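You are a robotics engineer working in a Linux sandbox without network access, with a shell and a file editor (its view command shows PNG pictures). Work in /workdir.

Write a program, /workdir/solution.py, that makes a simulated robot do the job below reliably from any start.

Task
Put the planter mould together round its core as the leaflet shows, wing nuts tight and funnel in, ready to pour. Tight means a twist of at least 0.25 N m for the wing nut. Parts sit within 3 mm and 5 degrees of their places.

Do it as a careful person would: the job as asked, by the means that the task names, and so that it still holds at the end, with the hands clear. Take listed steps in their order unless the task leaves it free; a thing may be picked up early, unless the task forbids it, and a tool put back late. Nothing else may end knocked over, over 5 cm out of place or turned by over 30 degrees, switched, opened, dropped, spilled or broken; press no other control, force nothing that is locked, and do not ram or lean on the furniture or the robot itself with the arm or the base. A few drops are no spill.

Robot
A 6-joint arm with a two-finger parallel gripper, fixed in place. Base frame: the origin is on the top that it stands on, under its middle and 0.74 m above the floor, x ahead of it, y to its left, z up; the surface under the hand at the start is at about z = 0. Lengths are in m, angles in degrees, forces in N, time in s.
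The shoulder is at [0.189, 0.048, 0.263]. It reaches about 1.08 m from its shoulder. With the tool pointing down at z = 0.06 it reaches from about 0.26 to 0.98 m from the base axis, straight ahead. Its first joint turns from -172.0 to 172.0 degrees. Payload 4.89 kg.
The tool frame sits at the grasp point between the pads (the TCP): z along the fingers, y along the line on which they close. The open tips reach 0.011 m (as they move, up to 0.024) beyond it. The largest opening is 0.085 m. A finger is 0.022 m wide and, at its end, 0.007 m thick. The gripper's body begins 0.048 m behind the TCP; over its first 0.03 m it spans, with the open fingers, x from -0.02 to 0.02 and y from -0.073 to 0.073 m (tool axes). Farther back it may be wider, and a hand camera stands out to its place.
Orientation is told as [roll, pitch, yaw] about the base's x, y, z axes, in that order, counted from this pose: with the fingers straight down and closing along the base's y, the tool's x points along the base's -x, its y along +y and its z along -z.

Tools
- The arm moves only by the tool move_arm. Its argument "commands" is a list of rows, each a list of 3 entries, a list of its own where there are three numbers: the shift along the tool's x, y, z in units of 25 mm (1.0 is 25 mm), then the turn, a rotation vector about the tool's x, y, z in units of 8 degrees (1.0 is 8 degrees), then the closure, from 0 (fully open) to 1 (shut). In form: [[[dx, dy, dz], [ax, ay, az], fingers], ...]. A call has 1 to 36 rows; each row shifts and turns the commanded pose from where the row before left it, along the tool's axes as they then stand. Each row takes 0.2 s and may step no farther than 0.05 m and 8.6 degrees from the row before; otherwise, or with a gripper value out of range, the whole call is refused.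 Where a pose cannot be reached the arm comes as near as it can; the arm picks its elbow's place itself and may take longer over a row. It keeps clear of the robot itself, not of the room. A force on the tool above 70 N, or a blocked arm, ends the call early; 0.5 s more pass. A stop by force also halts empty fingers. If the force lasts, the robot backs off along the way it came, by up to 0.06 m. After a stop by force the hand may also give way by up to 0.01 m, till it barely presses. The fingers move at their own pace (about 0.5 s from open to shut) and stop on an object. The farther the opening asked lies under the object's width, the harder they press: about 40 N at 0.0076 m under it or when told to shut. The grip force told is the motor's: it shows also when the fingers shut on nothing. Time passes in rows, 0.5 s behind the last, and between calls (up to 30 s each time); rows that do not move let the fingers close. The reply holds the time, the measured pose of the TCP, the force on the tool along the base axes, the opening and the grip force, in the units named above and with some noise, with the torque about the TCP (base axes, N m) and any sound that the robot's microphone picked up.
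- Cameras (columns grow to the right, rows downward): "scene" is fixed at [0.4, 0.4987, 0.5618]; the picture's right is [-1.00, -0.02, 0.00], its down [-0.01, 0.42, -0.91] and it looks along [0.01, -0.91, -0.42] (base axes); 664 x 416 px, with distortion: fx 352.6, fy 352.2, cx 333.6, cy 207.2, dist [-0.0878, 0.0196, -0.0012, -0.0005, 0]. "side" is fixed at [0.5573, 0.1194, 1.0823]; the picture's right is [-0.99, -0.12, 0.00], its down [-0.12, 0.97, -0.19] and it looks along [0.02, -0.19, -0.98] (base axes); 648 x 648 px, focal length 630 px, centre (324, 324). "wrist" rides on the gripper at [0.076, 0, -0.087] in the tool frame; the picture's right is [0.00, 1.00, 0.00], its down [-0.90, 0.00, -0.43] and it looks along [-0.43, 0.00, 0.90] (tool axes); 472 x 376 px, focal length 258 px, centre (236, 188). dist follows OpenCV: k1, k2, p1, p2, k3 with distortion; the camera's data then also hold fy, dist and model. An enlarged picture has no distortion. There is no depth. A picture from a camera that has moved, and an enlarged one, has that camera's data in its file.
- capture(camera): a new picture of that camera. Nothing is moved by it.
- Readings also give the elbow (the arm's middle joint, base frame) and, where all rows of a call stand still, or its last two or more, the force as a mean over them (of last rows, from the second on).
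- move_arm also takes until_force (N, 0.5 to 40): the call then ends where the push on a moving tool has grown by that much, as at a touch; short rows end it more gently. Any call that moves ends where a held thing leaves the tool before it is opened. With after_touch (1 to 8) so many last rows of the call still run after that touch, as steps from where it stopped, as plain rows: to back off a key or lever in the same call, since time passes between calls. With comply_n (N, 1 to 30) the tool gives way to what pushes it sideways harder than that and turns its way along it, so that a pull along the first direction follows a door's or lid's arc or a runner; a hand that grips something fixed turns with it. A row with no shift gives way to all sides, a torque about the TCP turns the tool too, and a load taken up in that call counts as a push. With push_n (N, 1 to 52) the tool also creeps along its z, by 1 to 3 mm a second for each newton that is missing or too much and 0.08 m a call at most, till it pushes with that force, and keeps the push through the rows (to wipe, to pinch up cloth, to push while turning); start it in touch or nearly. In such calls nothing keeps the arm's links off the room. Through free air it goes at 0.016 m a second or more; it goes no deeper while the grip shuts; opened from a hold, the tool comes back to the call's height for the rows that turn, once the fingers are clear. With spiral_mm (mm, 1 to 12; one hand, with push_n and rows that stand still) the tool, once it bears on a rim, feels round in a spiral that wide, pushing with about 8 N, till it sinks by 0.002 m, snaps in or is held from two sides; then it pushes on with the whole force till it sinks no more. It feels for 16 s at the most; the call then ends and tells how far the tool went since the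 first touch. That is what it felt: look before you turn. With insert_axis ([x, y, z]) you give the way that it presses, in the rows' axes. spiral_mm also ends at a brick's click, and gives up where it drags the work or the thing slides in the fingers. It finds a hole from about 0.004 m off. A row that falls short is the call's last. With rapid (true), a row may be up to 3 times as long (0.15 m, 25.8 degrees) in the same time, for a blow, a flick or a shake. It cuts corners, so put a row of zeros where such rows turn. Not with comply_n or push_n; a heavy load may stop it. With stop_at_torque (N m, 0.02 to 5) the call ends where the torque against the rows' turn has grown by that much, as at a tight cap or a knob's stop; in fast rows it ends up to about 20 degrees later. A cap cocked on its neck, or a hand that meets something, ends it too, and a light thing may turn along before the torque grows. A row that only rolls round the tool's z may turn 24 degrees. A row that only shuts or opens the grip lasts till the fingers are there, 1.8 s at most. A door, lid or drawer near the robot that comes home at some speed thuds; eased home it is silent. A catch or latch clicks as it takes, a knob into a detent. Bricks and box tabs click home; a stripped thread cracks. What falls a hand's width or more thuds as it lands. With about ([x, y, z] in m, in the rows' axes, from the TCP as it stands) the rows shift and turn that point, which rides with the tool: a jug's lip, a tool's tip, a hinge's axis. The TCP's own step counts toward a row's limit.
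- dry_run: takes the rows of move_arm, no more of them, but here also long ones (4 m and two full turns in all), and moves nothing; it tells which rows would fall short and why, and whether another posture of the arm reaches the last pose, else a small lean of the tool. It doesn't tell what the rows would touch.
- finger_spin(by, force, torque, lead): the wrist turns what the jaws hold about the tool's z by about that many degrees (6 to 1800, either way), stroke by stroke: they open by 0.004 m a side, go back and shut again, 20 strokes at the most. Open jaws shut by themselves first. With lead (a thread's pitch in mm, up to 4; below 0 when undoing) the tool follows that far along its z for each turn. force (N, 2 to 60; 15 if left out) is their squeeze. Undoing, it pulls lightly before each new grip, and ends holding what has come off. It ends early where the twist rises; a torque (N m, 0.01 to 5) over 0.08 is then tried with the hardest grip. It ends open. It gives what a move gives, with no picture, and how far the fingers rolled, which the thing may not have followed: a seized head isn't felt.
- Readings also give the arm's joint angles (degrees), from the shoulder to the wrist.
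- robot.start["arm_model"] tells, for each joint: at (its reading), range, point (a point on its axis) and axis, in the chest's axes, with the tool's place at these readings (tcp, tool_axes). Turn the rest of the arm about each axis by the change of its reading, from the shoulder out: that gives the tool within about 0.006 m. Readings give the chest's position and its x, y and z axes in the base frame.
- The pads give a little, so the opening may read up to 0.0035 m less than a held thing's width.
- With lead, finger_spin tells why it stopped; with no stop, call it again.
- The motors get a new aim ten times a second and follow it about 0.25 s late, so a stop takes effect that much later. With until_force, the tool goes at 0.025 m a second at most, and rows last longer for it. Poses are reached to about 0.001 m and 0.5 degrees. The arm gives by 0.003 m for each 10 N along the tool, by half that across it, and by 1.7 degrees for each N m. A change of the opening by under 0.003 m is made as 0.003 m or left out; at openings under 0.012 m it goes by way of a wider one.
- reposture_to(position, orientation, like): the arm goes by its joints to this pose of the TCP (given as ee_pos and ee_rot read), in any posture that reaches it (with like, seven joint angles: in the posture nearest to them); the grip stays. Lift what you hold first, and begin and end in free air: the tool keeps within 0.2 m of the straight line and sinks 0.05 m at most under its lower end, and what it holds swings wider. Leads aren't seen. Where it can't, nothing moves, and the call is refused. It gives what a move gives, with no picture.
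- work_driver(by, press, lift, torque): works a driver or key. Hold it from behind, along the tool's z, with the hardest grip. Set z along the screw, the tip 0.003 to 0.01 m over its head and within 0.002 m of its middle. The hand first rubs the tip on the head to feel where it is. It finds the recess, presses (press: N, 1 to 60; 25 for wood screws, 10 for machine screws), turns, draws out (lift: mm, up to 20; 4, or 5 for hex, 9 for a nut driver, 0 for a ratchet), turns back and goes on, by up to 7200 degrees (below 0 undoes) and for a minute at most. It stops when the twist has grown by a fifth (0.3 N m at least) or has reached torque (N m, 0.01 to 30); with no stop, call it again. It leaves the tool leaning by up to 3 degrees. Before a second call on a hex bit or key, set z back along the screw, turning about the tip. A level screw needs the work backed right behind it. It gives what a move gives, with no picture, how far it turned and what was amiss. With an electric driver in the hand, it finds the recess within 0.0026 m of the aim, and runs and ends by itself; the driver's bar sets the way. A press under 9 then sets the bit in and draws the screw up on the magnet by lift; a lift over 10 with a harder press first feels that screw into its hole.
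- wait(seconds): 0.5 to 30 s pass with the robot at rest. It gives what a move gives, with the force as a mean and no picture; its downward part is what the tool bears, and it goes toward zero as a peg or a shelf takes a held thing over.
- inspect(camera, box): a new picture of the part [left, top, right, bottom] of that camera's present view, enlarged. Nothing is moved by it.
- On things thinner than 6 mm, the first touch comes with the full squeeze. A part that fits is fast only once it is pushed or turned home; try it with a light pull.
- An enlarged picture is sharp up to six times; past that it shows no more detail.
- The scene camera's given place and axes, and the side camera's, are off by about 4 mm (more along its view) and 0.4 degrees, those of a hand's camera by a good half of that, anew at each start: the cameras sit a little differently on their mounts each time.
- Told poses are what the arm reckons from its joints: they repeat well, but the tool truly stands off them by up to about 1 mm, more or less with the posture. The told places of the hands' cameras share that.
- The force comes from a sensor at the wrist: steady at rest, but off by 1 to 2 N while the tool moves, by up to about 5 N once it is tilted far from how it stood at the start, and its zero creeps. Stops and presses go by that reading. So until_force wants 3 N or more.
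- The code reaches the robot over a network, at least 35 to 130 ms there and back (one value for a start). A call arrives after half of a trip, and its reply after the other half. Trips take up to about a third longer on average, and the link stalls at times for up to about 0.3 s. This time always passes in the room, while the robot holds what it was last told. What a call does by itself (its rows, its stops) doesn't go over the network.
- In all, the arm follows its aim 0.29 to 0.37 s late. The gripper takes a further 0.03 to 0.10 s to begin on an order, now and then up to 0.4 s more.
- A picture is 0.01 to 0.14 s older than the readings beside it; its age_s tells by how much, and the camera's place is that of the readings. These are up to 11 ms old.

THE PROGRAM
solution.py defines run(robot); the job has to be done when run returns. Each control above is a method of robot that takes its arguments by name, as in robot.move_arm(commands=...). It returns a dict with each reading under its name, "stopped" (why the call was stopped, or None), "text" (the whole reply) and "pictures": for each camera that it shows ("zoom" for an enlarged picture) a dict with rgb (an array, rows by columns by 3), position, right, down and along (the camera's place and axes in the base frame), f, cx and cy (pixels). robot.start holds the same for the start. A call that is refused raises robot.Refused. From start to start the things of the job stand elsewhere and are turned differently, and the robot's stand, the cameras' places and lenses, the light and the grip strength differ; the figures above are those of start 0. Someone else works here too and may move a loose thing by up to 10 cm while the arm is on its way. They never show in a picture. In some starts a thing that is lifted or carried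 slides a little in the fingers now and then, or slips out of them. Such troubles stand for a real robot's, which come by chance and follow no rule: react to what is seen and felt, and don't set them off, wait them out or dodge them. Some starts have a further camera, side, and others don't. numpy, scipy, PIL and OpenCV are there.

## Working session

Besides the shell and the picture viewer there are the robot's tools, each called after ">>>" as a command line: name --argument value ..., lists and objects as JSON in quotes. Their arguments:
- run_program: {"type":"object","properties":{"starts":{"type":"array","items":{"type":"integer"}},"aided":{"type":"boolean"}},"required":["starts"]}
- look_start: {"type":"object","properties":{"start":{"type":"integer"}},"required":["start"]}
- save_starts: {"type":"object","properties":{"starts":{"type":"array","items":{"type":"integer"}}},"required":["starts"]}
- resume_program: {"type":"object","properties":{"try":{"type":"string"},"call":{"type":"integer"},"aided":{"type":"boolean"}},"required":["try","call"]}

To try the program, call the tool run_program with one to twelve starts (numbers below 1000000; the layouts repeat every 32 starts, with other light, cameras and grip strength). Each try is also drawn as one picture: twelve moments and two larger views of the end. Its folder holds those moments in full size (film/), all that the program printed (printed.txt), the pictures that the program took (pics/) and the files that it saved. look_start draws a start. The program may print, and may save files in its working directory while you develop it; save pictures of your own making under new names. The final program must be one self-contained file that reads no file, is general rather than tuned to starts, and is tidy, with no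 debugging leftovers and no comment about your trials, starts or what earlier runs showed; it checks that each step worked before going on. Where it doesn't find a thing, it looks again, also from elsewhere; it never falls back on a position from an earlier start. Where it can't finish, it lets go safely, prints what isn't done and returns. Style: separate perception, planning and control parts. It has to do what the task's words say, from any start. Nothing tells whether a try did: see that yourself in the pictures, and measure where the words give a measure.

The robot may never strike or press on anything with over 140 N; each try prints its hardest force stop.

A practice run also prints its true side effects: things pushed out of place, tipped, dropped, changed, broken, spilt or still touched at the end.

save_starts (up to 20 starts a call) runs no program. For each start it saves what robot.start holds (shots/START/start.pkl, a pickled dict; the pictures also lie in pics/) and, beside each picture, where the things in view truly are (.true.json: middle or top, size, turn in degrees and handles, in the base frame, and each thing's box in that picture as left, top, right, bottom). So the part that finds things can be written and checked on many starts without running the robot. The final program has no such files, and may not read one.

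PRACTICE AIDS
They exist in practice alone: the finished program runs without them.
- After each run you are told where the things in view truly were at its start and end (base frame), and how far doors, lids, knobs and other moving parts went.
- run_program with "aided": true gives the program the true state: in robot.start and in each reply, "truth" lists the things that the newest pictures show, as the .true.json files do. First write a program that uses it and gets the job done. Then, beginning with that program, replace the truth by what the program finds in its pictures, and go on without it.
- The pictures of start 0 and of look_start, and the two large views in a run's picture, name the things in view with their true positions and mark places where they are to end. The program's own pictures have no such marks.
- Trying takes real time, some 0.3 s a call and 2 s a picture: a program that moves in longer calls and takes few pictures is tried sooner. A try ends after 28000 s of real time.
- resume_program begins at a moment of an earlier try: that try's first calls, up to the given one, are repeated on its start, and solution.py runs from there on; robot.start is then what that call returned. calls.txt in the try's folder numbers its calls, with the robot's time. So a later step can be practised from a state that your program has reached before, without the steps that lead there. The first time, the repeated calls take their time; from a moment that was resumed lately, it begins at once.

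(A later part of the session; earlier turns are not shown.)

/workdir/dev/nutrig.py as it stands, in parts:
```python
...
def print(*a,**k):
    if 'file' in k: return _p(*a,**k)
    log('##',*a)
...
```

>>> run_program --starts '[1252,1253,1254,1255,1256,1257,1258,1259,1260,1261,1262,1263]'

```text
start 1252: the program ran to its end; ended at 848 s after 527 calls; force stops 0; side effects: none; picture: runs/068_start1252/film.png
truly, at the start (base frame, m): clamping plate middle [0.173, -0.533, 0.066], turned -12.0 degrees; foot piece middle [0.168, -0.322, 0.017], turned -91.0 degrees; core middle [0.168, -0.21, 0.03], turned 82.0 degrees; side piece middle [0.077, -0.864, 0.033], turned -103.0 degrees; side piece middle [0.246, -0.801, 0.033], turned 126.0 degrees; side piece middle [0.358, -0.702, 0.033], turned 45.0 degrees; side piece middle [0.431, -0.86, 0.033], turned 136.0 degrees; collar middle [0.352, -0.35, 0.017], turned -126.0 degrees; clamp bar middle [0.407, -0.553, 0.007], turned -88.0 degrees; sprue funnel middle [0.527, -0.199, 0.024], turned -30.0 degrees; wing nut middle [0.428, -0.777, 0.008], turned -51.0 degrees; wing nut middle [0.026, -0.698, 0.008], turned 129.0 degrees; leaflet middle [0.583, -0.527, 0.133], turned -90.0 degrees; funnel rest middle [0.36, -0.215, 0.012], turned -90.0 degrees
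truly, at the end (base frame, m): clamping plate middle [0.174, -0.532, 0.066], turned -12.0 degrees; foot piece middle [0.173, -0.533, 0.034], turned -102.0 degrees; core middle [0.174, -0.533, 0.069], turned 98.0 degrees; side piece middle [0.2, -0.515, 0.058], turned -11.0 degrees; side piece middle [0.191, -0.56, 0.058], turned -102.0 degrees; side piece middle [0.146, -0.551, 0.058], turned 168.0 degrees; side piece middle [0.155, -0.506, 0.058], turned 79.0 degrees; collar middle [0.174, -0.534, 0.09], turned 178.0 degrees; clamp bar middle [0.174, -0.533, 0.115], turned 168.0 degrees; sprue funnel middle [0.174, -0.534, 0.132], turned -87.0 degrees; wing nut middle [0.095, -0.516, 0.133], turned 134.0 degrees; wing nut middle [0.252, -0.548, 0.133], turned 134.0 degrees
A wing nut is down and tight at 0.55 N m.
Trying again: the fingers did not close on the wing nut as planned.
A wing nut is down and tight at 0.51 N m.
The mould is assembled, the wing nuts are tight and the funnel is in.

start 1253: the program ran to its end; ended at 811 s after 499 calls; force stops 0; side effects: none; picture: runs/068_start1253/film.png
truly, at the start (base frame, m): clamping plate middle [0.265, -0.504, 0.066], turned -92.0 degrees; foot piece middle [0.183, -0.264, 0.017], turned -85.0 degrees; core middle [0.25, -0.043, 0.03], turned -71.0 degrees; side piece middle [0.295, -0.706, 0.033], turned 121.0 degrees; side piece middle [0.209, -0.824, 0.033], turned -109.0 degrees; side piece middle [0.126, -0.609, 0.033], turned 152.0 degrees; side piece middle [0.135, -0.769, 0.033], turned 94.0 degrees; collar middle [0.36, -0.287, 0.017], turned 131.0 degrees; clamp bar middle [0.385, -0.5, 0.007], turned -90.0 degrees; sprue funnel middle [0.441, -0.071, 0.024],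 turned -17.0 degrees; wing nut middle [0.121, -0.387, 0.008], turned -167.0 degrees; wing nut middle [0.418, -0.637, 0.008], turned -118.0 degrees; leaflet middle [0.58, -0.467, 0.133], turned -92.0 degrees; funnel rest middle [0.36, -0.165, 0.012], turned -90.0 degrees
truly, at the end (base frame, m): clamping plate middle [0.266, -0.504, 0.066], turned -92.0 degrees; foot piece middle [0.266, -0.505, 0.034], turned -2.0 degrees; core middle [0.265, -0.505, 0.069], turned -119.0 degrees; side piece middle [0.242, -0.527, 0.058], turned 178.0 degrees; side piece middle [0.289, -0.483, 0.058], turned -2.0 degrees; side piece middle [0.244, -0.481, 0.058], turned 88.0 degrees; side piece middle [0.288, -0.529, 0.058], turned -93.0 degrees; collar middle [0.266, -0.504, 0.09], turned 114.0 degrees; clamp bar middle [0.265, -0.505, 0.115], turned -92.0 degrees; sprue funnel middle [0.265, -0.504, 0.132], turned -63.0 degrees; wing nut middle [0.263, -0.584, 0.133], turned 83.0 degrees; wing nut middle [0.268, -0.425, 0.133], turned 69.0 degrees; leaflet middle [0.58, -0.467, 0.133], turned -92.0 degrees
A wing nut is down and tight at 0.61 N m.
A wing nut is down and tight at 0.58 N m.
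The mould is assembled, the wing nuts are tight and the funnel is in.

start 1254: the program ran to its end; ended at 909 s after 553 calls; force stops 0; side effects: none; picture: runs/068_start1254/film.png
truly, at the start (base frame, m): clamping plate middle [0.203, -0.567, 0.066], turned -91.0 degrees; foot piece middle [0.159, -0.286, 0.017], turned -51.0 degrees; core middle [0.373, -0.281, 0.03], turned 175.0 degrees; side piece middle [0.509, -0.731, 0.033], turned 19.0 degrees; side piece middle [-0.014, -0.814, 0.033], turned -6.0 degrees; side piece middle [0.224, -0.789, 0.033], turned -108.0 degrees; side piece middle [0.131, -0.84, 0.033], turned -50.0 degrees; collar middle [0.359, -0.375, 0.017], turned 98.0 degrees; clamp bar middle [0.379, -0.821, 0.007], turned -104.0 degrees; sprue funnel middle [0.314, -0.127, 0.017], turned 128.0 degrees; wing nut middle [0.129, -0.765, 0.008], turned 113.0 degrees; wing nut middle [0.048, -0.642, 0.008], turned -164.0 degrees
truly, at the end (base frame, m): clamping plate middle [0.203, -0.567, 0.066], turned -91.0 degrees; foot piece middle [0.202, -0.567, 0.034], turned -91.0 degrees; core middle [0.202, -0.567, 0.069], turned 144.0 degrees; side piece middle [0.225, -0.544, 0.058], turned -1.0 degrees; side piece middle [0.225, -0.59, 0.058], turned -91.0 degrees; side piece middle [0.179, -0.544, 0.058], turned 89.0 degrees; side piece middle [0.178, -0.59, 0.058], turned 179.0 degrees; collar middle [0.202, -0.567, 0.09], turned 7.0 degrees; clamp bar middle [0.202, -0.567, 0.115], turned -91.0 degrees; sprue funnel middle [0.203, -0.567, 0.132], turned 46.0 degrees; wing nut middle [0.204, -0.487, 0.133], turned 72.0 degrees; wing nut middle [0.202, -0.647, 0.133], turned 87.0 degrees; leaflet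 middle [0.543, -0.419, 0.133], turned -91.0 degrees
A wing nut is down and tight at 0.53 N m.
A wing nut is down and tight at 0.46 N m.
The mould is assembled, the wing nuts are tight and the funnel is in.

start 1255: the program ran to its end; ended at 848 s after 522 calls; force stops 0; side effects: none; picture: runs/068_start1255/film.png
truly, at the start (base frame, m): clamping plate middle [0.245, -0.5, 0.066], turned -90.0 degrees; foot piece middle [0.085, -0.379, 0.017], turned 178.0 degrees; core middle [0.289, -0.173, 0.03], turned -16.0 degrees; side piece middle [0.371, -0.661, 0.033], turned -23.0 degrees; side piece middle [0.29, -0.862, 0.033], turned 161.0 degrees; side piece middle [0.123, -0.652, 0.033], turned 24.0 degrees; side piece middle [0.496, -0.842, 0.033], turned -78.0 degrees; collar middle [0.281, -0.291, 0.017], turned -130.0 degrees; clamp bar middle [0.401, -0.503, 0.007], turned -95.0 degrees; sprue funnel middle [0.339, -0.139, 0.017], turned -107.0 degrees; wing nut middle [0.135, -0.763, 0.008], turned -65.0 degrees; wing nut middle [0.201, -0.646, 0.008], turned -7.0 degrees
truly, at the end (base frame, m): clamping plate middle [0.245, -0.5, 0.066], turned -90.0 degrees; foot piece middle [0.245, -0.501, 0.034], turned -90.0 degrees; core middle [0.245, -0.501, 0.069], turned -32.0 degrees; side piece middle [0.222, -0.524, 0.058], turned -180.0 degrees; side piece middle [0.268, -0.524, 0.058], turned -90.0 degrees; side piece middle [0.222, -0.477, 0.058], turned 90.0 degrees; side piece middle [0.268, -0.477, 0.058], turned 0.0 degrees; collar middle [0.245, -0.501, 0.09], turned 140.0 degrees; clamp bar middle [0.245, -0.501, 0.115], turned -90.0 degrees; sprue funnel middle [0.245, -0.501, 0.132], turned 135.0 degrees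; wing nut middle [0.245, -0.42, 0.133], turned -124.0 degrees; wing nut middle [0.245, -0.58, 0.133], turned 101.0 degrees; leaflet middle [0.579, -0.505, 0.133], turned -94.0 degrees
A wing nut is down and tight at 0.56 N m.
A wing nut is down and tight at 0.59 N m.
The mould is assembled, the wing nuts are tight and the funnel is in.

start 1256: the program ran to its end; ended at 1009 s after 595 calls; force stops 0; side effects: none; picture: runs/068_start1256/film.png
truly, at the start (base frame, m): clamping plate middle [0.54, -0.313, 0.066], turned 37.0 degrees; foot piece middle [0.297, -0.232, 0.017], turned 62.0 degrees; core middle [0.407, 0.142, 0.03], turned 162.0 degrees; side piece middle [0.669, -0.46, 0.033], turned -123.0 degrees; side piece middle [0.918, -0.416, 0.033], turned 145.0 degrees; side piece middle [0.765, -0.362, 0.033], turned 51.0 degrees; side piece middle [0.57, -0.597, 0.033], turned 81.0 degrees; collar middle [0.452, -0.143, 0.017], turned -30.0 degrees; clamp bar middle [0.699, -0.22, 0.007], turned -46.0 degrees; sprue funnel middle [0.482, -0.013, 0.024], turned 139.0 degrees; wing nut middle [0.708, -0.552, 0.008], turned -89.0 degrees; wing nut middle [0.684, -0.334, 0.008], turned -138.0 degrees; funnel rest middle [0.371, 0.067, 0.012], turned -45.0 degrees; leaflet middle [0.809, -0.05, 0.133], turned -45.0 degrees
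truly, at the end (base frame, m): clamping plate middle [0.54, -0.312, 0.066], turned 38.0 degrees; foot piece middle [0.54, -0.312, 0.034], turned 38.0 degrees; core middle [0.539, -0.312, 0.069], turned 93.0 degrees; side piece middle [0.544, -0.28, 0.058], turned 38.0 degrees; side piece middle [0.572, -0.317, 0.058], turned -52.0 degrees; side piece middle [0.507, -0.308, 0.058], turned 128.0 degrees; side piece middle [0.535, -0.345, 0.058], turned -142.0 degrees; collar middle [0.54, -0.313, 0.09], turned 9.0 degrees; clamp bar middle [0.54, -0.313, 0.115], turned -142.0 degrees; sprue funnel middle [0.541, -0.313, 0.132], turned 133.0 degrees; wing nut middle [0.603, -0.263, 0.133], turned -64.0 degrees; wing nut middle [0.477, -0.362, 0.133], turned 138.0 degrees
Trying again: the core is not where it was seen.
Trying again: stopped on the way: stopped in row 11: the held thing left the tool; the commanded pose is now the measured one.
A wing nut is down and tight at 0.65 N m.
Trying again: the wing nut lies otherwise than planned for.
Trying again: the wing nut has slid too far in the fingers.
Trying again: the wing nut slipped out of the fingers.
A wing nut is down and tight at 0.65 N m.
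The mould is assembled, the wing nuts are tight and the funnel is in.

start 1257: the program ran to its end; ended at 950 s after 570 calls; force stops 0; side effects: none; picture: runs/068_start1257/film.png
truly, at the start (base frame, m): clamping plate middle [0.536, -0.125, 0.066], turned -101.0 degrees; foot piece middle [0.755, -0.078, 0.017], turned -139.0 degrees; core middle [0.949, -0.424, 0.03], turned 106.0 degrees; side piece middle [0.389, 0.029, 0.033], turned -111.0 degrees; side piece middle [0.289, -0.112, 0.033], turned 52.0 degrees; side piece middle [0.356, -0.238, 0.033], turned 90.0 degrees; side piece middle [0.288, -0.233, 0.033], turned 68.0 degrees; collar middle [0.758, -0.334, 0.017], turned -65.0 degrees; clamp bar middle [0.566, -0.357, 0.007], turned 13.0 degrees; sprue funnel middle [0.961, -0.175, 0.024], turned 119.0 degrees; wing nut middle [0.133, -0.307, 0.008], turned -158.0 degrees; wing nut middle [0.19, -0.247, 0.008], turned 25.0 degrees; leaflet middle [0.593, -0.536, 0.133], turned 180.0 degrees
truly, at the end (base frame, m): clamping plate middle [0.535, -0.125, 0.066], turned -101.0 degrees; foot piece middle [0.536, -0.124, 0.034], turned 169.0 degrees; core middle [0.536, -0.125, 0.069], turned 139.0 degrees; side piece middle [0.508, -0.143, 0.058], turned 168.0 degrees; side piece middle [0.553, -0.153, 0.058], turned -101.0 degrees; side piece middle [0.518, -0.097, 0.058], turned 79.0 degrees; side piece middle [0.563, -0.106, 0.058], turned -11.0 degrees; collar middle [0.536, -0.125, 0.09], turned -76.0 degrees; clamp bar middle [0.536, -0.126, 0.115], turned 79.0 degrees; sprue funnel middle [0.536, -0.125, 0.132], turned -57.0 degrees; wing nut middle [0.551, -0.046, 0.133], turned -94.0 degrees; wing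 nut middle [0.52, -0.203, 0.133], turned 112.0 degrees
Trying again: the core is not where it was seen.
Trying again: stopped on the way: stopped in row 6: the held thing left the tool; the commanded pose is now the measured one.
A wing nut is down and tight at 0.57 N m.
A wing nut is down and tight at 0.62 N m.
The mould is assembled, the wing nuts are tight and the funnel is in.

start 1258: the program ran to its end; ended at 849 s after 524 calls; force stops 0; side effects: none; picture: runs/068_start1258/film.png
truly, at the start (base frame, m): clamping plate middle [0.356, -0.338, 0.066], turned -132.0 degrees; foot piece middle [0.245, -0.202, 0.017], turned -49.0 degrees; core middle [0.184, -0.093, 0.03], turned 105.0 degrees; side piece middle [0.744, -0.576, 0.033], turned -90.0 degrees; side piece middle [0.428, -0.472, 0.033], turned 122.0 degrees; side piece middle [0.524, -0.421, 0.033], turned 45.0 degrees; side piece middle [0.692, -0.502, 0.033], turned 86.0 degrees; collar middle [0.394, -0.053, 0.017], turned -33.0 degrees; clamp bar middle [0.563, -0.197, 0.007], turned -60.0 degrees; sprue funnel middle [0.388, 0.103, 0.024], turned -83.0 degrees; wing nut middle [0.859, -0.378, 0.008], turned 151.0 degrees; wing nut middle [0.652, -0.4, 0.008], turned -86.0 degrees
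truly, at the end (base frame, m): clamping plate middle [0.355, -0.338, 0.066], turned -132.0 degrees; foot piece middle [0.355, -0.337, 0.034], turned -132.0 degrees; core middle [0.355, -0.337, 0.069], turned 92.0 degrees; side piece middle [0.387, -0.335, 0.058], turned -42.0 degrees; side piece middle [0.353, -0.304, 0.058], turned 48.0 degrees; side piece middle [0.322, -0.338, 0.058], turned 138.0 degrees; side piece middle [0.356, -0.37, 0.058], turned -132.0 degrees; collar middle [0.355, -0.337, 0.09], turned -90.0 degrees; clamp bar middle [0.355, -0.338, 0.115], turned -132.0 degrees; sprue funnel middle [0.355, -0.337, 0.132], turned -125.0 degrees; wing nut middle [0.409, -0.278, 0.133], turned -119.0 degrees; wing nut middle [0.302, -0.397, 0.133], turned 152.0 degrees; funnel rest middle [0.301, -0.004, 0.012], turned -45.0 degrees
A wing nut is down and tight at 0.48 N m.
A wing nut is down and tight at 0.56 N m.
The mould is assembled, the wing nuts are tight and the funnel is in.

start 1259: the program ran to its end; ended at 945 s after 581 calls; force stops 0; side effects: none; picture: runs/068_start1259/film.png
truly, at the start (base frame, m): clamping plate middle [0.543, -0.133, 0.066], turned 106.0 degrees; foot piece middle [0.733, -0.162, 0.017], turned 165.0 degrees; core middle [0.839, -0.137, 0.03], turned -77.0 degrees; side piece middle [0.137, -0.267, 0.033], turned -70.0 degrees; side piece middle [0.193, -0.439, 0.033], turned -87.0 degrees; side piece middle [0.34, -0.24, 0.033], turned -13.0 degrees; side piece middle [0.387, -0.05, 0.033], turned 179.0 degrees; collar middle [0.736, -0.34, 0.017], turned 179.0 degrees; clamp bar middle [0.489, -0.337, 0.007], turned 23.0 degrees; sprue funnel middle [0.953, -0.28, 0.024],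 turned 14.0 degrees; wing nut middle [0.252, -0.007, 0.008], turned -17.0 degrees; wing nut middle [0.322, -0.375, 0.008], turned -62.0 degrees; leaflet middle [0.54, -0.572, 0.133], turned -178.0 degrees; plaster planter middle [0.08, -0.6, 0.026], turned 180.0 degrees
truly, at the end (base frame, m): clamping plate middle [0.543, -0.133, 0.066], turned 106.0 degrees; foot piece middle [0.543, -0.133, 0.034], turned -163.0 degrees; core middle [0.543, -0.134, 0.069], turned -92.0 degrees; side piece middle [0.572, -0.149, 0.058], turned -73.0 degrees; side piece middle [0.558, -0.105, 0.058], turned 17.0 degrees; side piece middle [0.526, -0.162, 0.058], turned -163.0 degrees; side piece middle [0.514, -0.118, 0.058], turned 106.0 degrees; collar middle [0.544, -0.134, 0.09], turned -165.0 degrees; clamp bar middle [0.543, -0.134, 0.115], turned 106.0 degrees; sprue funnel middle [0.543, -0.133, 0.132], turned -30.0 degrees; wing nut middle [0.565, -0.21, 0.133], turned 92.0 degrees; wing nut middle [0.521, -0.057, 0.133], turned -80.0 degrees; leaflet middle [0.54, -0.572, 0.133], turned -178.0 degrees
Trying again: the fingers did not close on the side piece as planned.
Trying again: the wing nut lies otherwise than planned for.
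A wing nut is down and tight at 0.73 N m.
A wing nut is down and tight at 0.73 N m.
The mould is assembled, the wing nuts are tight and the funnel is in.

start 1260: the program ran to its end; ended at 864 s after 541 calls; force stops 0; side effects: none; picture: runs/068_start1260/film.png
truly, at the start (base frame, m): clamping plate middle [0.119, -0.576, 0.066], turned 105.0 degrees; foot piece middle [0.151, -0.361, 0.017], turned -88.0 degrees; core middle [0.166, -0.142, 0.03], turned 128.0 degrees; side piece middle [0.157, -0.768, 0.033], turned 13.0 degrees; side piece middle [0.28, -0.779, 0.033], turned 128.0 degrees; side piece middle [0.399, -0.84, 0.033], turned 132.0 degrees; side piece middle [0.057, -0.787, 0.033], turned -96.0 degrees; collar middle [0.283, -0.316, 0.017], turned -97.0 degrees; clamp bar middle [0.308, -0.549, 0.007], turned -100.0 degrees; sprue funnel middle [0.384, -0.136, 0.024], turned -31.0 degrees; wing nut middle [0.268, -0.701, 0.008], turned -102.0 degrees; wing nut middle [0.115, -0.854, 0.008], turned 170.0 degrees
truly, at the end (base frame, m): clamping plate middle [0.119, -0.576, 0.066], turned 105.0 degrees; foot piece middle [0.119, -0.576, 0.034], turned -75.0 degrees; core middle [0.119, -0.576, 0.069], turned 143.0 degrees; side piece middle [0.09, -0.559, 0.058], turned 105.0 degrees; side piece middle [0.147, -0.592, 0.058], turned -75.0 degrees; side piece middle [0.135, -0.547, 0.058], turned 15.0 degrees; side piece middle [0.102, -0.604, 0.058], turned -165.0 degrees; collar middle [0.119, -0.576, 0.09], turned -96.0 degrees; clamp bar middle [0.118, -0.576, 0.115], turned -75.0 degrees; sprue funnel middle [0.119, -0.576, 0.132], turned -120.0 degrees; wing nut middle [0.14, -0.653, 0.133], turned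 87.0 degrees; wing nut middle [0.098, -0.498, 0.133], turned 86.0 degrees; leaflet middle [0.529, -0.551, 0.133], turned -86.0 degrees
A wing nut is down and tight at 0.54 N m.
A wing nut is down and tight at 0.64 N m.
Trying again: the fingers did not close on the funnel as planned.
The mould is assembled, the wing nuts are tight and the funnel is in.

start 1261: the program ran to its end; ended at 838 s after 502 calls; force stops 0; side effects: none; picture: runs/068_start1261/film.png
truly, at the start (base frame, m): clamping plate middle [0.471, -0.34, 0.066], turned -88.0 degrees; foot piece middle [0.403, -0.094, 0.017], turned -64.0 degrees; core middle [0.234, -0.037, 0.03], turned 138.0 degrees; side piece middle [0.678, -0.545, 0.033], turned 126.0 degrees; side piece middle [0.527, -0.54, 0.033], turned 33.0 degrees; side piece middle [0.724, -0.386, 0.033], turned 87.0 degrees; side piece middle [0.766, -0.222, 0.033], turned 14.0 degrees; collar middle [0.521, -0.001, 0.017], turned -132.0 degrees; clamp bar middle [0.618, -0.159, 0.007], turned -51.0 degrees; sprue funnel middle [0.481, 0.122, 0.024], turned 112.0 degrees; wing nut middle [0.688, -0.283, 0.008], turned 12.0 degrees; wing nut middle [0.938, -0.393, 0.008], turned -89.0 degrees; leaflet middle [0.755, 0.004, 0.133], turned -46.0 degrees; funnel rest middle [0.371, 0.067, 0.012], turned -45.0 degrees
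truly, at the end (base frame, m): clamping plate middle [0.471, -0.34, 0.066], turned -88.0 degrees; foot piece middle [0.471, -0.34, 0.034], turned -87.0 degrees; core middle [0.47, -0.341, 0.069], turned -130.0 degrees; side piece middle [0.494, -0.364, 0.058], turned -87.0 degrees; side piece middle [0.447, -0.318, 0.058], turned 93.0 degrees; side piece middle [0.448, -0.365, 0.058], turned -177.0 degrees; side piece middle [0.492, -0.316, 0.058], turned 2.0 degrees; collar middle [0.471, -0.341, 0.09], turned -130.0 degrees; clamp bar middle [0.471, -0.341, 0.115], turned -88.0 degrees; sprue funnel middle [0.471, -0.341, 0.132], turned 71.0 degrees; wing nut middle [0.474, -0.42, 0.133], turned 102.0 degrees; wing nut middle [0.468, -0.26, 0.133], turned -103.0 degrees; leaflet middle [0.755, 0.004, 0.133], turned -46.0 degrees
Trying again: the wing nut slipped out of the fingers.
A wing nut is down and tight at 0.66 N m.
A wing nut is down and tight at 0.58 N m.
The mould is assembled, the wing nuts are tight and the funnel is in.

start 1262: the program ran to its end; ended at 950 s after 564 calls; force stops 0; side effects: none; picture: runs/068_start1262/film.png
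truly, at the start (base frame, m): clamping plate middle [0.491, -0.205, 0.066], turned -4.0 degrees; foot piece middle [0.36, -0.049, 0.017], turned -39.0 degrees; core middle [0.218, -0.037, 0.03], turned 146.0 degrees; side piece middle [0.813, -0.311, 0.033], turned 43.0 degrees; side piece middle [0.601, -0.501, 0.033], turned -137.0 degrees; side piece middle [0.687, -0.29, 0.033], turned 49.0 degrees; side piece middle [0.637, -0.373, 0.033], turned -161.0 degrees; collar middle [0.454, 0.068, 0.017], turned 118.0 degrees; clamp bar middle [0.675, -0.13, 0.007], turned -58.0 degrees; sprue funnel middle [0.426, 0.271, 0.024], turned 143.0 degrees; wing nut middle [0.765, -0.367, 0.008], turned 34.0 degrees; wing nut middle [0.854, -0.102, 0.008], turned -172.0 degrees
truly, at the end (base frame, m): clamping plate middle [0.491, -0.205, 0.066], turned -4.0 degrees; foot piece middle [0.49, -0.205, 0.034], turned -94.0 degrees; core middle [0.491, -0.205, 0.069], turned 139.0 degrees; side piece middle [0.469, -0.18, 0.058], turned 86.0 degrees; side piece middle [0.515, -0.184, 0.058], turned -4.0 degrees; side piece middle [0.465, -0.226, 0.058], turned 176.0 degrees; side piece middle [0.511, -0.23, 0.058], turned -94.0 degrees; collar middle [0.49, -0.205, 0.09], turned 69.0 degrees; clamp bar middle [0.491, -0.205, 0.115], turned -5.0 degrees; sprue funnel middle [0.491, -0.205, 0.132], turned -33.0 degrees; wing nut middle [0.571, -0.211, 0.133], turned 177.0 degrees; wing nut middle [0.411, -0.198, 0.133], turned 97.0 degrees; leaflet middle [0.673, 0.123, 0.133], turned -43.0 degrees
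Trying again: stopped on the way: stopped in row 5: the held thing left the tool; the commanded pose is now the measured one.
Trying again: the side piece slipped out of the fingers.
A wing nut is down and tight at 0.49 N m.
A wing nut is down and tight at 0.58 N m.
The mould is assembled, the wing nuts are tight and the funnel is in.

start 1263: the program ran to its end; ended at 845 s after 516 calls; force stops 0; side effects: none; picture: runs/068_start1263/film.png
truly, at the start (base frame, m): clamping plate middle [0.534, -0.201, 0.066], turned -179.0 degrees; foot piece middle [0.781, -0.104, 0.017], turned -19.0 degrees; core middle [0.831, -0.444, 0.03], turned 116.0 degrees; side piece middle [0.316, -0.137, 0.033], turned 116.0 degrees; side piece middle [0.261, -0.222, 0.033], turned 144.0 degrees; side piece middle [0.285, -0.322, 0.033], turned -165.0 degrees; side piece middle [0.36, -0.359, 0.033], turned -115.0 degrees; collar middle [0.73, -0.278, 0.017], turned 172.0 degrees; clamp bar middle [0.558, -0.319, 0.007], turned -179.0 degrees; sprue funnel middle [0.984, -0.207, 0.024], turned 69.0 degrees; wing nut middle [0.438, -0.064, 0.008], turned -22.0 degrees; wing nut middle [0.202, -0.43, 0.008], turned 99.0 degrees
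truly, at the end (base frame, m): clamping plate middle [0.534, -0.2, 0.066], turned -180.0 degrees; foot piece middle [0.533, -0.2, 0.034], turned -89.0 degrees; core middle [0.533, -0.2, 0.069], turned 54.0 degrees; side piece middle [0.557, -0.177, 0.058], turned 0.0 degrees; side piece middle [0.511, -0.224, 0.058], turned -179.0 degrees; side piece middle [0.557, -0.224, 0.058], turned -89.0 degrees; side piece middle [0.51, -0.177, 0.058], turned 90.0 degrees; collar middle [0.533, -0.201, 0.09], turned 172.0 degrees; clamp bar middle [0.533, -0.201, 0.115], turned -180.0 degrees; sprue funnel middle [0.534, -0.2, 0.132], turned 144.0 degrees; wing nut middle [0.454, -0.201, 0.133], turned 120.0 degrees; wing nut middle [0.614, -0.2, 0.133], turned 132.0 degrees
A wing nut is down and tight at 0.51 N m.
A wing nut is down and tight at 0.60 N m.
The mould is assembled, the wing nuts are tight and the funnel is in.
```

```bash
cd /workdir && md5sum solution.py && ls runs/068_start1256 && for d in runs/067_* runs/068_*; do echo "== $d"; grep -h "Trying again\|not done\|isn't" $d/printed.txt; done; echo; grep -c "" runs/068_start1256/calls.txt; grep -il "thud" runs/06[78]_*/calls.txt
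```

```text
9df29d62f77862eb41bebed929d2b42a  solution.py
calls.txt
film
film.png
pics
printed.txt
solution.py
== runs/067_start1240
Trying again: stopped on the way: stopped in row 10: the held thing left the tool; the commanded pose is now the measured one.
== runs/067_start1241
Trying again: the side piece slipped out of the fingers.
Trying again: stopped on the way: stopped in row 6: the held thing left the tool; the commanded pose is now the measured one.
Trying again: the funnel slipped out of the fingers.
== runs/067_start1242
Trying again: stopped on the way: stopped in row 2: the held thing left the tool; the commanded pose is now the measured one.
== runs/067_start1243
== runs/067_start1244
== runs/067_start1245
== runs/067_start1246
Trying again: stopped on the way: stopped in row 2: the held thing left the tool; the commanded pose is now the measured one.
Trying again: the side piece slipped out of the fingers.
== runs/067_start1247
== runs/067_start1248
Trying again: the side piece is not where it was seen.
Trying again: stopped on the way: stopped in row 4: the held thing left the tool; the commanded pose is now the measured one.
== runs/067_start1249
Trying again: the wing nut slipped out of the fingers.
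== runs/067_start1250
Trying again: stopped on the way: stopped in row 6: the held thing left the tool; the commanded pose is now the measured one.
== runs/067_start1251
== runs/068_start1252
Trying again: the fingers did not close on the wing nut as planned.
== runs/068_start1253
== runs/068_start1254
== runs/068_start1255
== runs/068_start1256
Trying again: the core is not where it was seen.
Trying again: stopped on the way: stopped in row 11: the held thing left the tool; the commanded pose is now the measured one.
Trying again: the wing nut lies otherwise than planned for.
Trying again: the wing nut has slid too far in the fingers.
Trying again: the wing nut slipped out of the fingers.
== runs/068_start1257
Trying again: the core is not where it was seen.
Trying again: stopped on the way: stopped in row 6: the held thing left the tool; the commanded pose is now the measured one.
== runs/068_start1258
== runs/068_start1259
Trying again: the fingers did not close on the side piece as planned.
Trying again: the wing nut lies otherwise than planned for.
== runs/068_start1260
Trying again: the fingers did not close on the funnel as planned.
== runs/068_start1261
Trying again: the wing nut slipped out of the fingers.
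== runs/068_start1262
Trying again: stopped on the way: stopped in row 5: the held thing left the tool; the commanded pose is now the measured one.
Trying again: the side piece slipped out of the fingers.
== runs/068_start1263

595
```

```bash
cd /workdir && python3 - <<'E'
import numpy as np
# true end places as told by the run: plate, plate turn, foot, core, 4 sides, collar, bar, funnel, 2 nuts
D={
1252:((174,-532),-12,(173,-533,-102),(174,-533),[(200,-515,-11),(191,-560,-102),(146,-551,168),(155,-506,79)],(174,-534),(174,-533,168),(174,-534),[(95,-516),(252,-548)]),
1253:((266,-504),-92,(266,-505,-2),(265,-505),[(242,-527,178),(289,-483,-2),(244,-481,88),(288,-529,-93)],(266,-504),(265,-505,-92),(265,-504),[(263,-584),(268,-425)]),
1254:((203,-567),-91,(202,-567,-91),(202,-567),[(225,-544,-1),(225,-590,-91),(179,-544,89),(178,-590,179)],(202,-567),(202,-567,-91),(203,-567),[(204,-487),(202,-647)]),
1255:((245,-500),-90,(245,-501,-90),(245,-501),[(222,-524,-180),(268,-524,-90),(222,-477,90),(268,-477,0)],(245,-501),(245,-501,-90),(245,-501),[(245,-420),(245,-580)]),
1256:((540,-312),38,(540,-312,38),(539,-312),[(544,-280,38),(572,-317,-52),(507,-308,128),(535,-345,-142)],(540,-313),(540,-313,-142),(541,-313),[(603,-263),(477,-362)]),
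1257:((535,-125),-101,(536,-124,169),(536,-125),[(508,-143,168),(553,-153,-101),(518,-97,79),(563,-106,-11)],(536,-125),(536,-126,79),(536,-125),[(551,-46),(520,-203)]),
1258:((355,-338),-132,(355,-337,-132),(355,-337),[(387,-335,-42),(353,-304,48),(322,-338,138),(356,-370,-132)],(355,-337),(355,-338,-132),(355,-337),[(409,-278),(302,-397)]),
1259:((543,-133),106,(543,-133,-163),(543,-134),[(572,-149,-73),(558,-105,17),(526,-162,-163),(514,-118,106)],(544,-134),(543,-134,106),(543,-133),[(565,-210),(521,-57)]),
1260:((119,-576),105,(119,-576,-75),(119,-576),[(90,-559,105),(147,-592,-75),(135,-547,15),(102,-604,-165)],(119,-576),(118,-576,-75),(119,-576),[(140,-653),(98,-498)]),
1261:((471,-340),-88,(471,-340,-87),(470,-341),[(494,-364,-87),(447,-318,93),(448,-365,-177),(492,-316,2)],(471,-341),(471,-341,-88),(471,-341),[(474,-420),(468,-260)]),
1262:((491,-205),-4,(490,-205,-94),(491,-205),[(469,-180,86),(515,-184,-4),(465,-226,176),(511,-230,-94)],(490,-205),(491,-205,-5),(491,-205),[(571,-211),(411,-198)]),
1263:((534,-200),-180,(533,-200,-89),(533,-200),[(557,-177,0),(511,-224,-179),(557,-224,-89),(510,-177,90)],(533,-201),(533,-201,-180),(534,-200),[(454,-201),(614,-200)]),
}
w=lambda a,m:(a+m/2)%m-m/2
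for s,(p,t,f,c,S,co,b,fu,N) in D.items():
    p=np.array(p,float)
    e=[np.hypot(*(np.array(q[:2])-p)) for q in (f,c,co,b,fu)]
    a=[abs(w(f[2]-t,90)),abs(w(b[2]-t,180))]
    for x,y,r in S:
        k=r-w(r-t,90); g=p+32.7*np.array([np.cos(np.radians(k+45)),np.sin(np.radians(k+45))])
        e.append(np.hypot(x-g[0],y-g[1])); a.append(abs(w(r-t,90)))
    u=np.array([np.cos(np.radians(t)),np.sin(np.radians(t))])
    for n in N: e.append(min(np.hypot(*(np.array(n)-p-sg*80*u)) for sg in (1,-1)))
    print(s,"worst offset %.1f mm, worst turn %.0f deg"%(max(e),max(a)))
E
```

```text
1252 worst offset 2.0 mm, worst turn 1 deg
1253 worst offset 1.6 mm, worst turn 1 deg
1254 worst offset 1.5 mm, worst turn 0 deg
1255 worst offset 1.0 mm, worst turn 0 deg
1256 worst offset 1.4 mm, worst turn 0 deg
1257 worst offset 1.6 mm, worst turn 1 deg
1258 worst offset 1.7 mm, worst turn 0 deg
1259 worst offset 1.4 mm, worst turn 1 deg
1260 worst offset 1.0 mm, worst turn 0 deg
1261 worst offset 1.9 mm, worst turn 1 deg
1262 worst offset 1.5 mm, worst turn 1 deg
1263 worst offset 1.4 mm, worst turn 1 deg
```

View /workdir/runs/068_start1256/film.png

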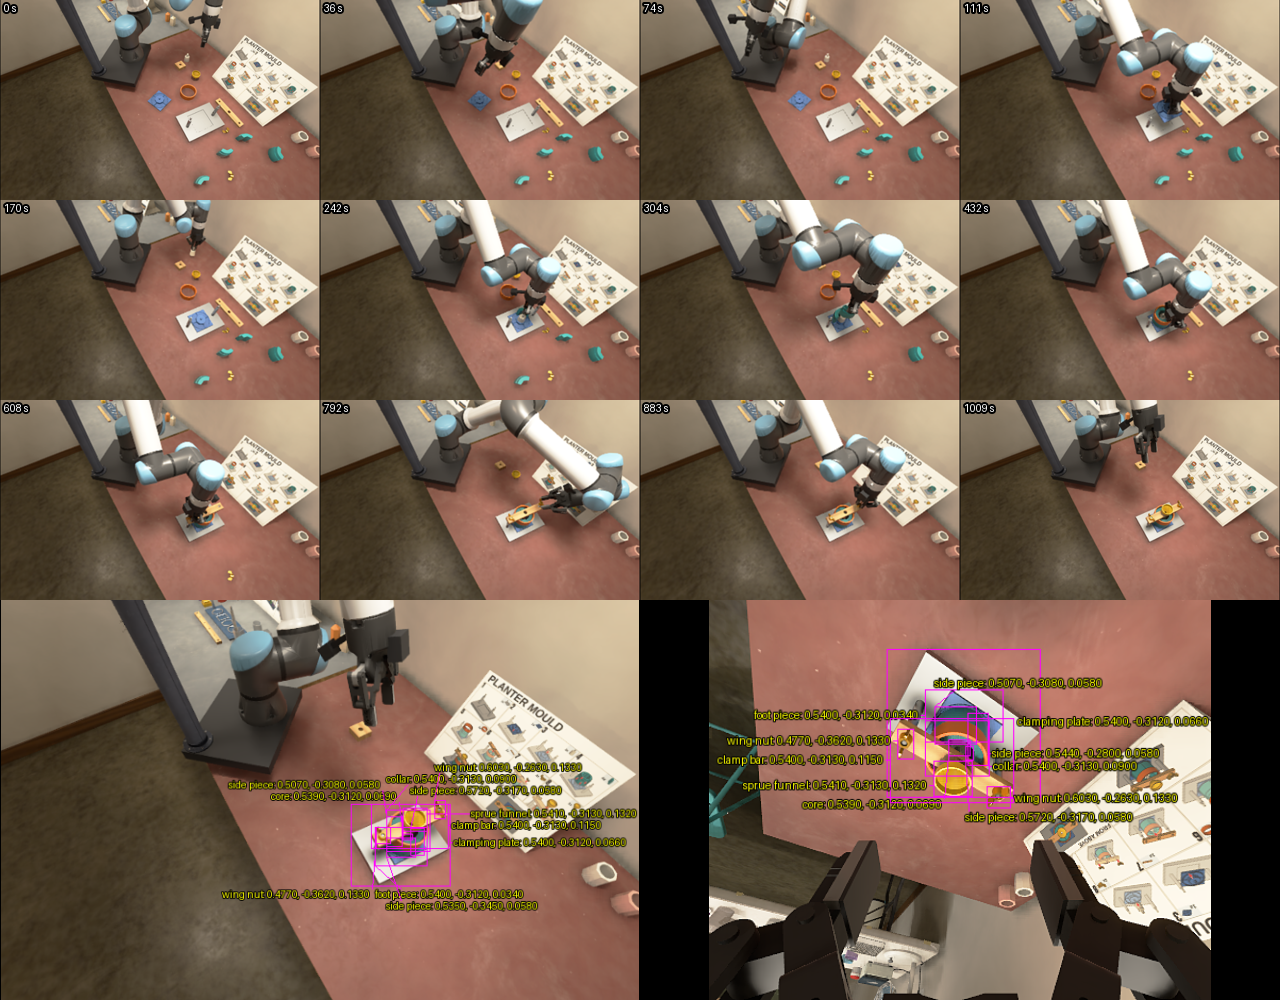

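View /workdir/runs/068_start1262/film.png

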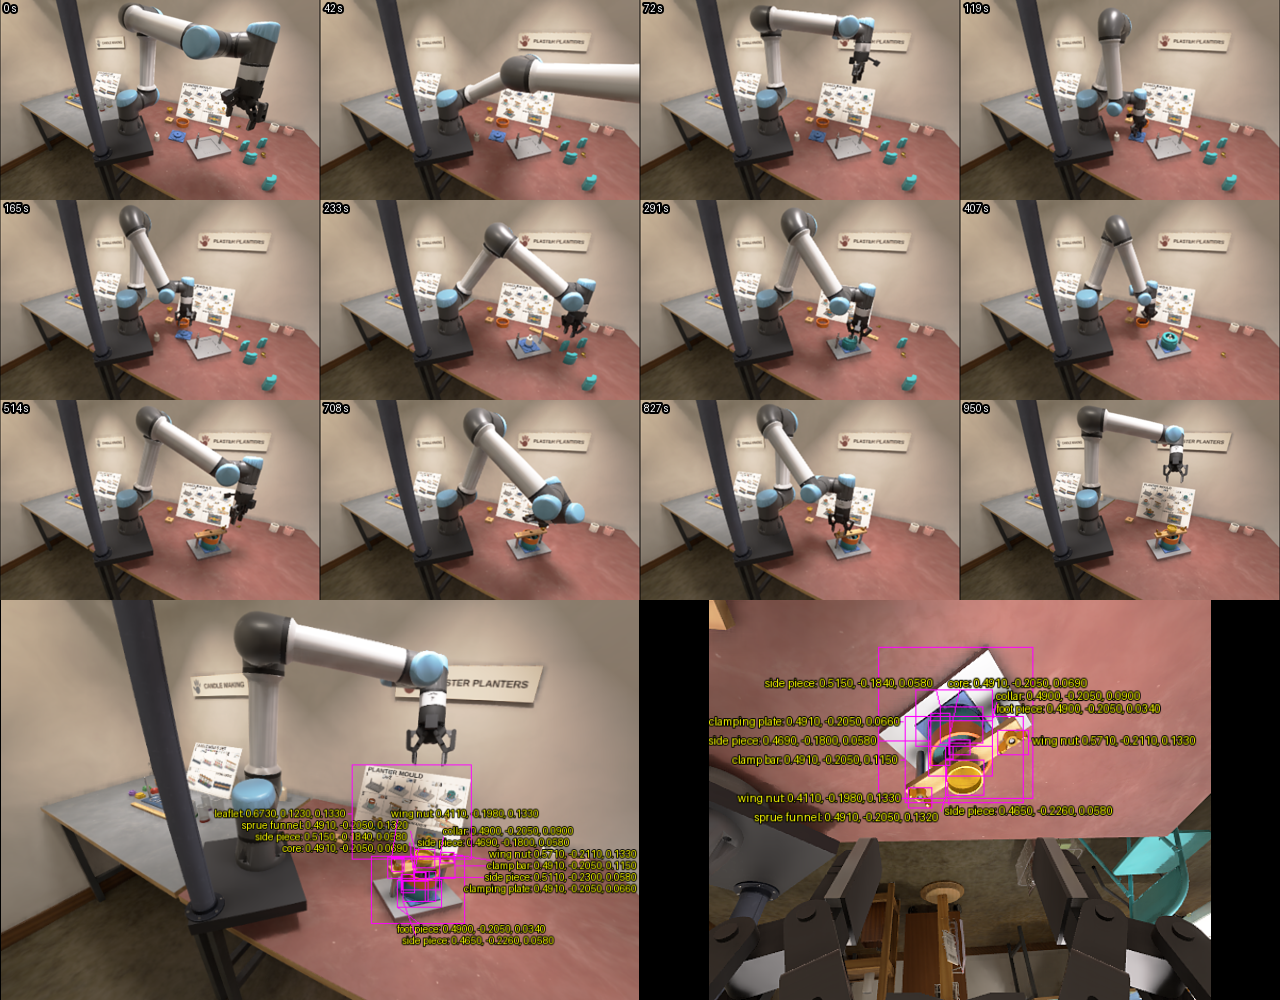

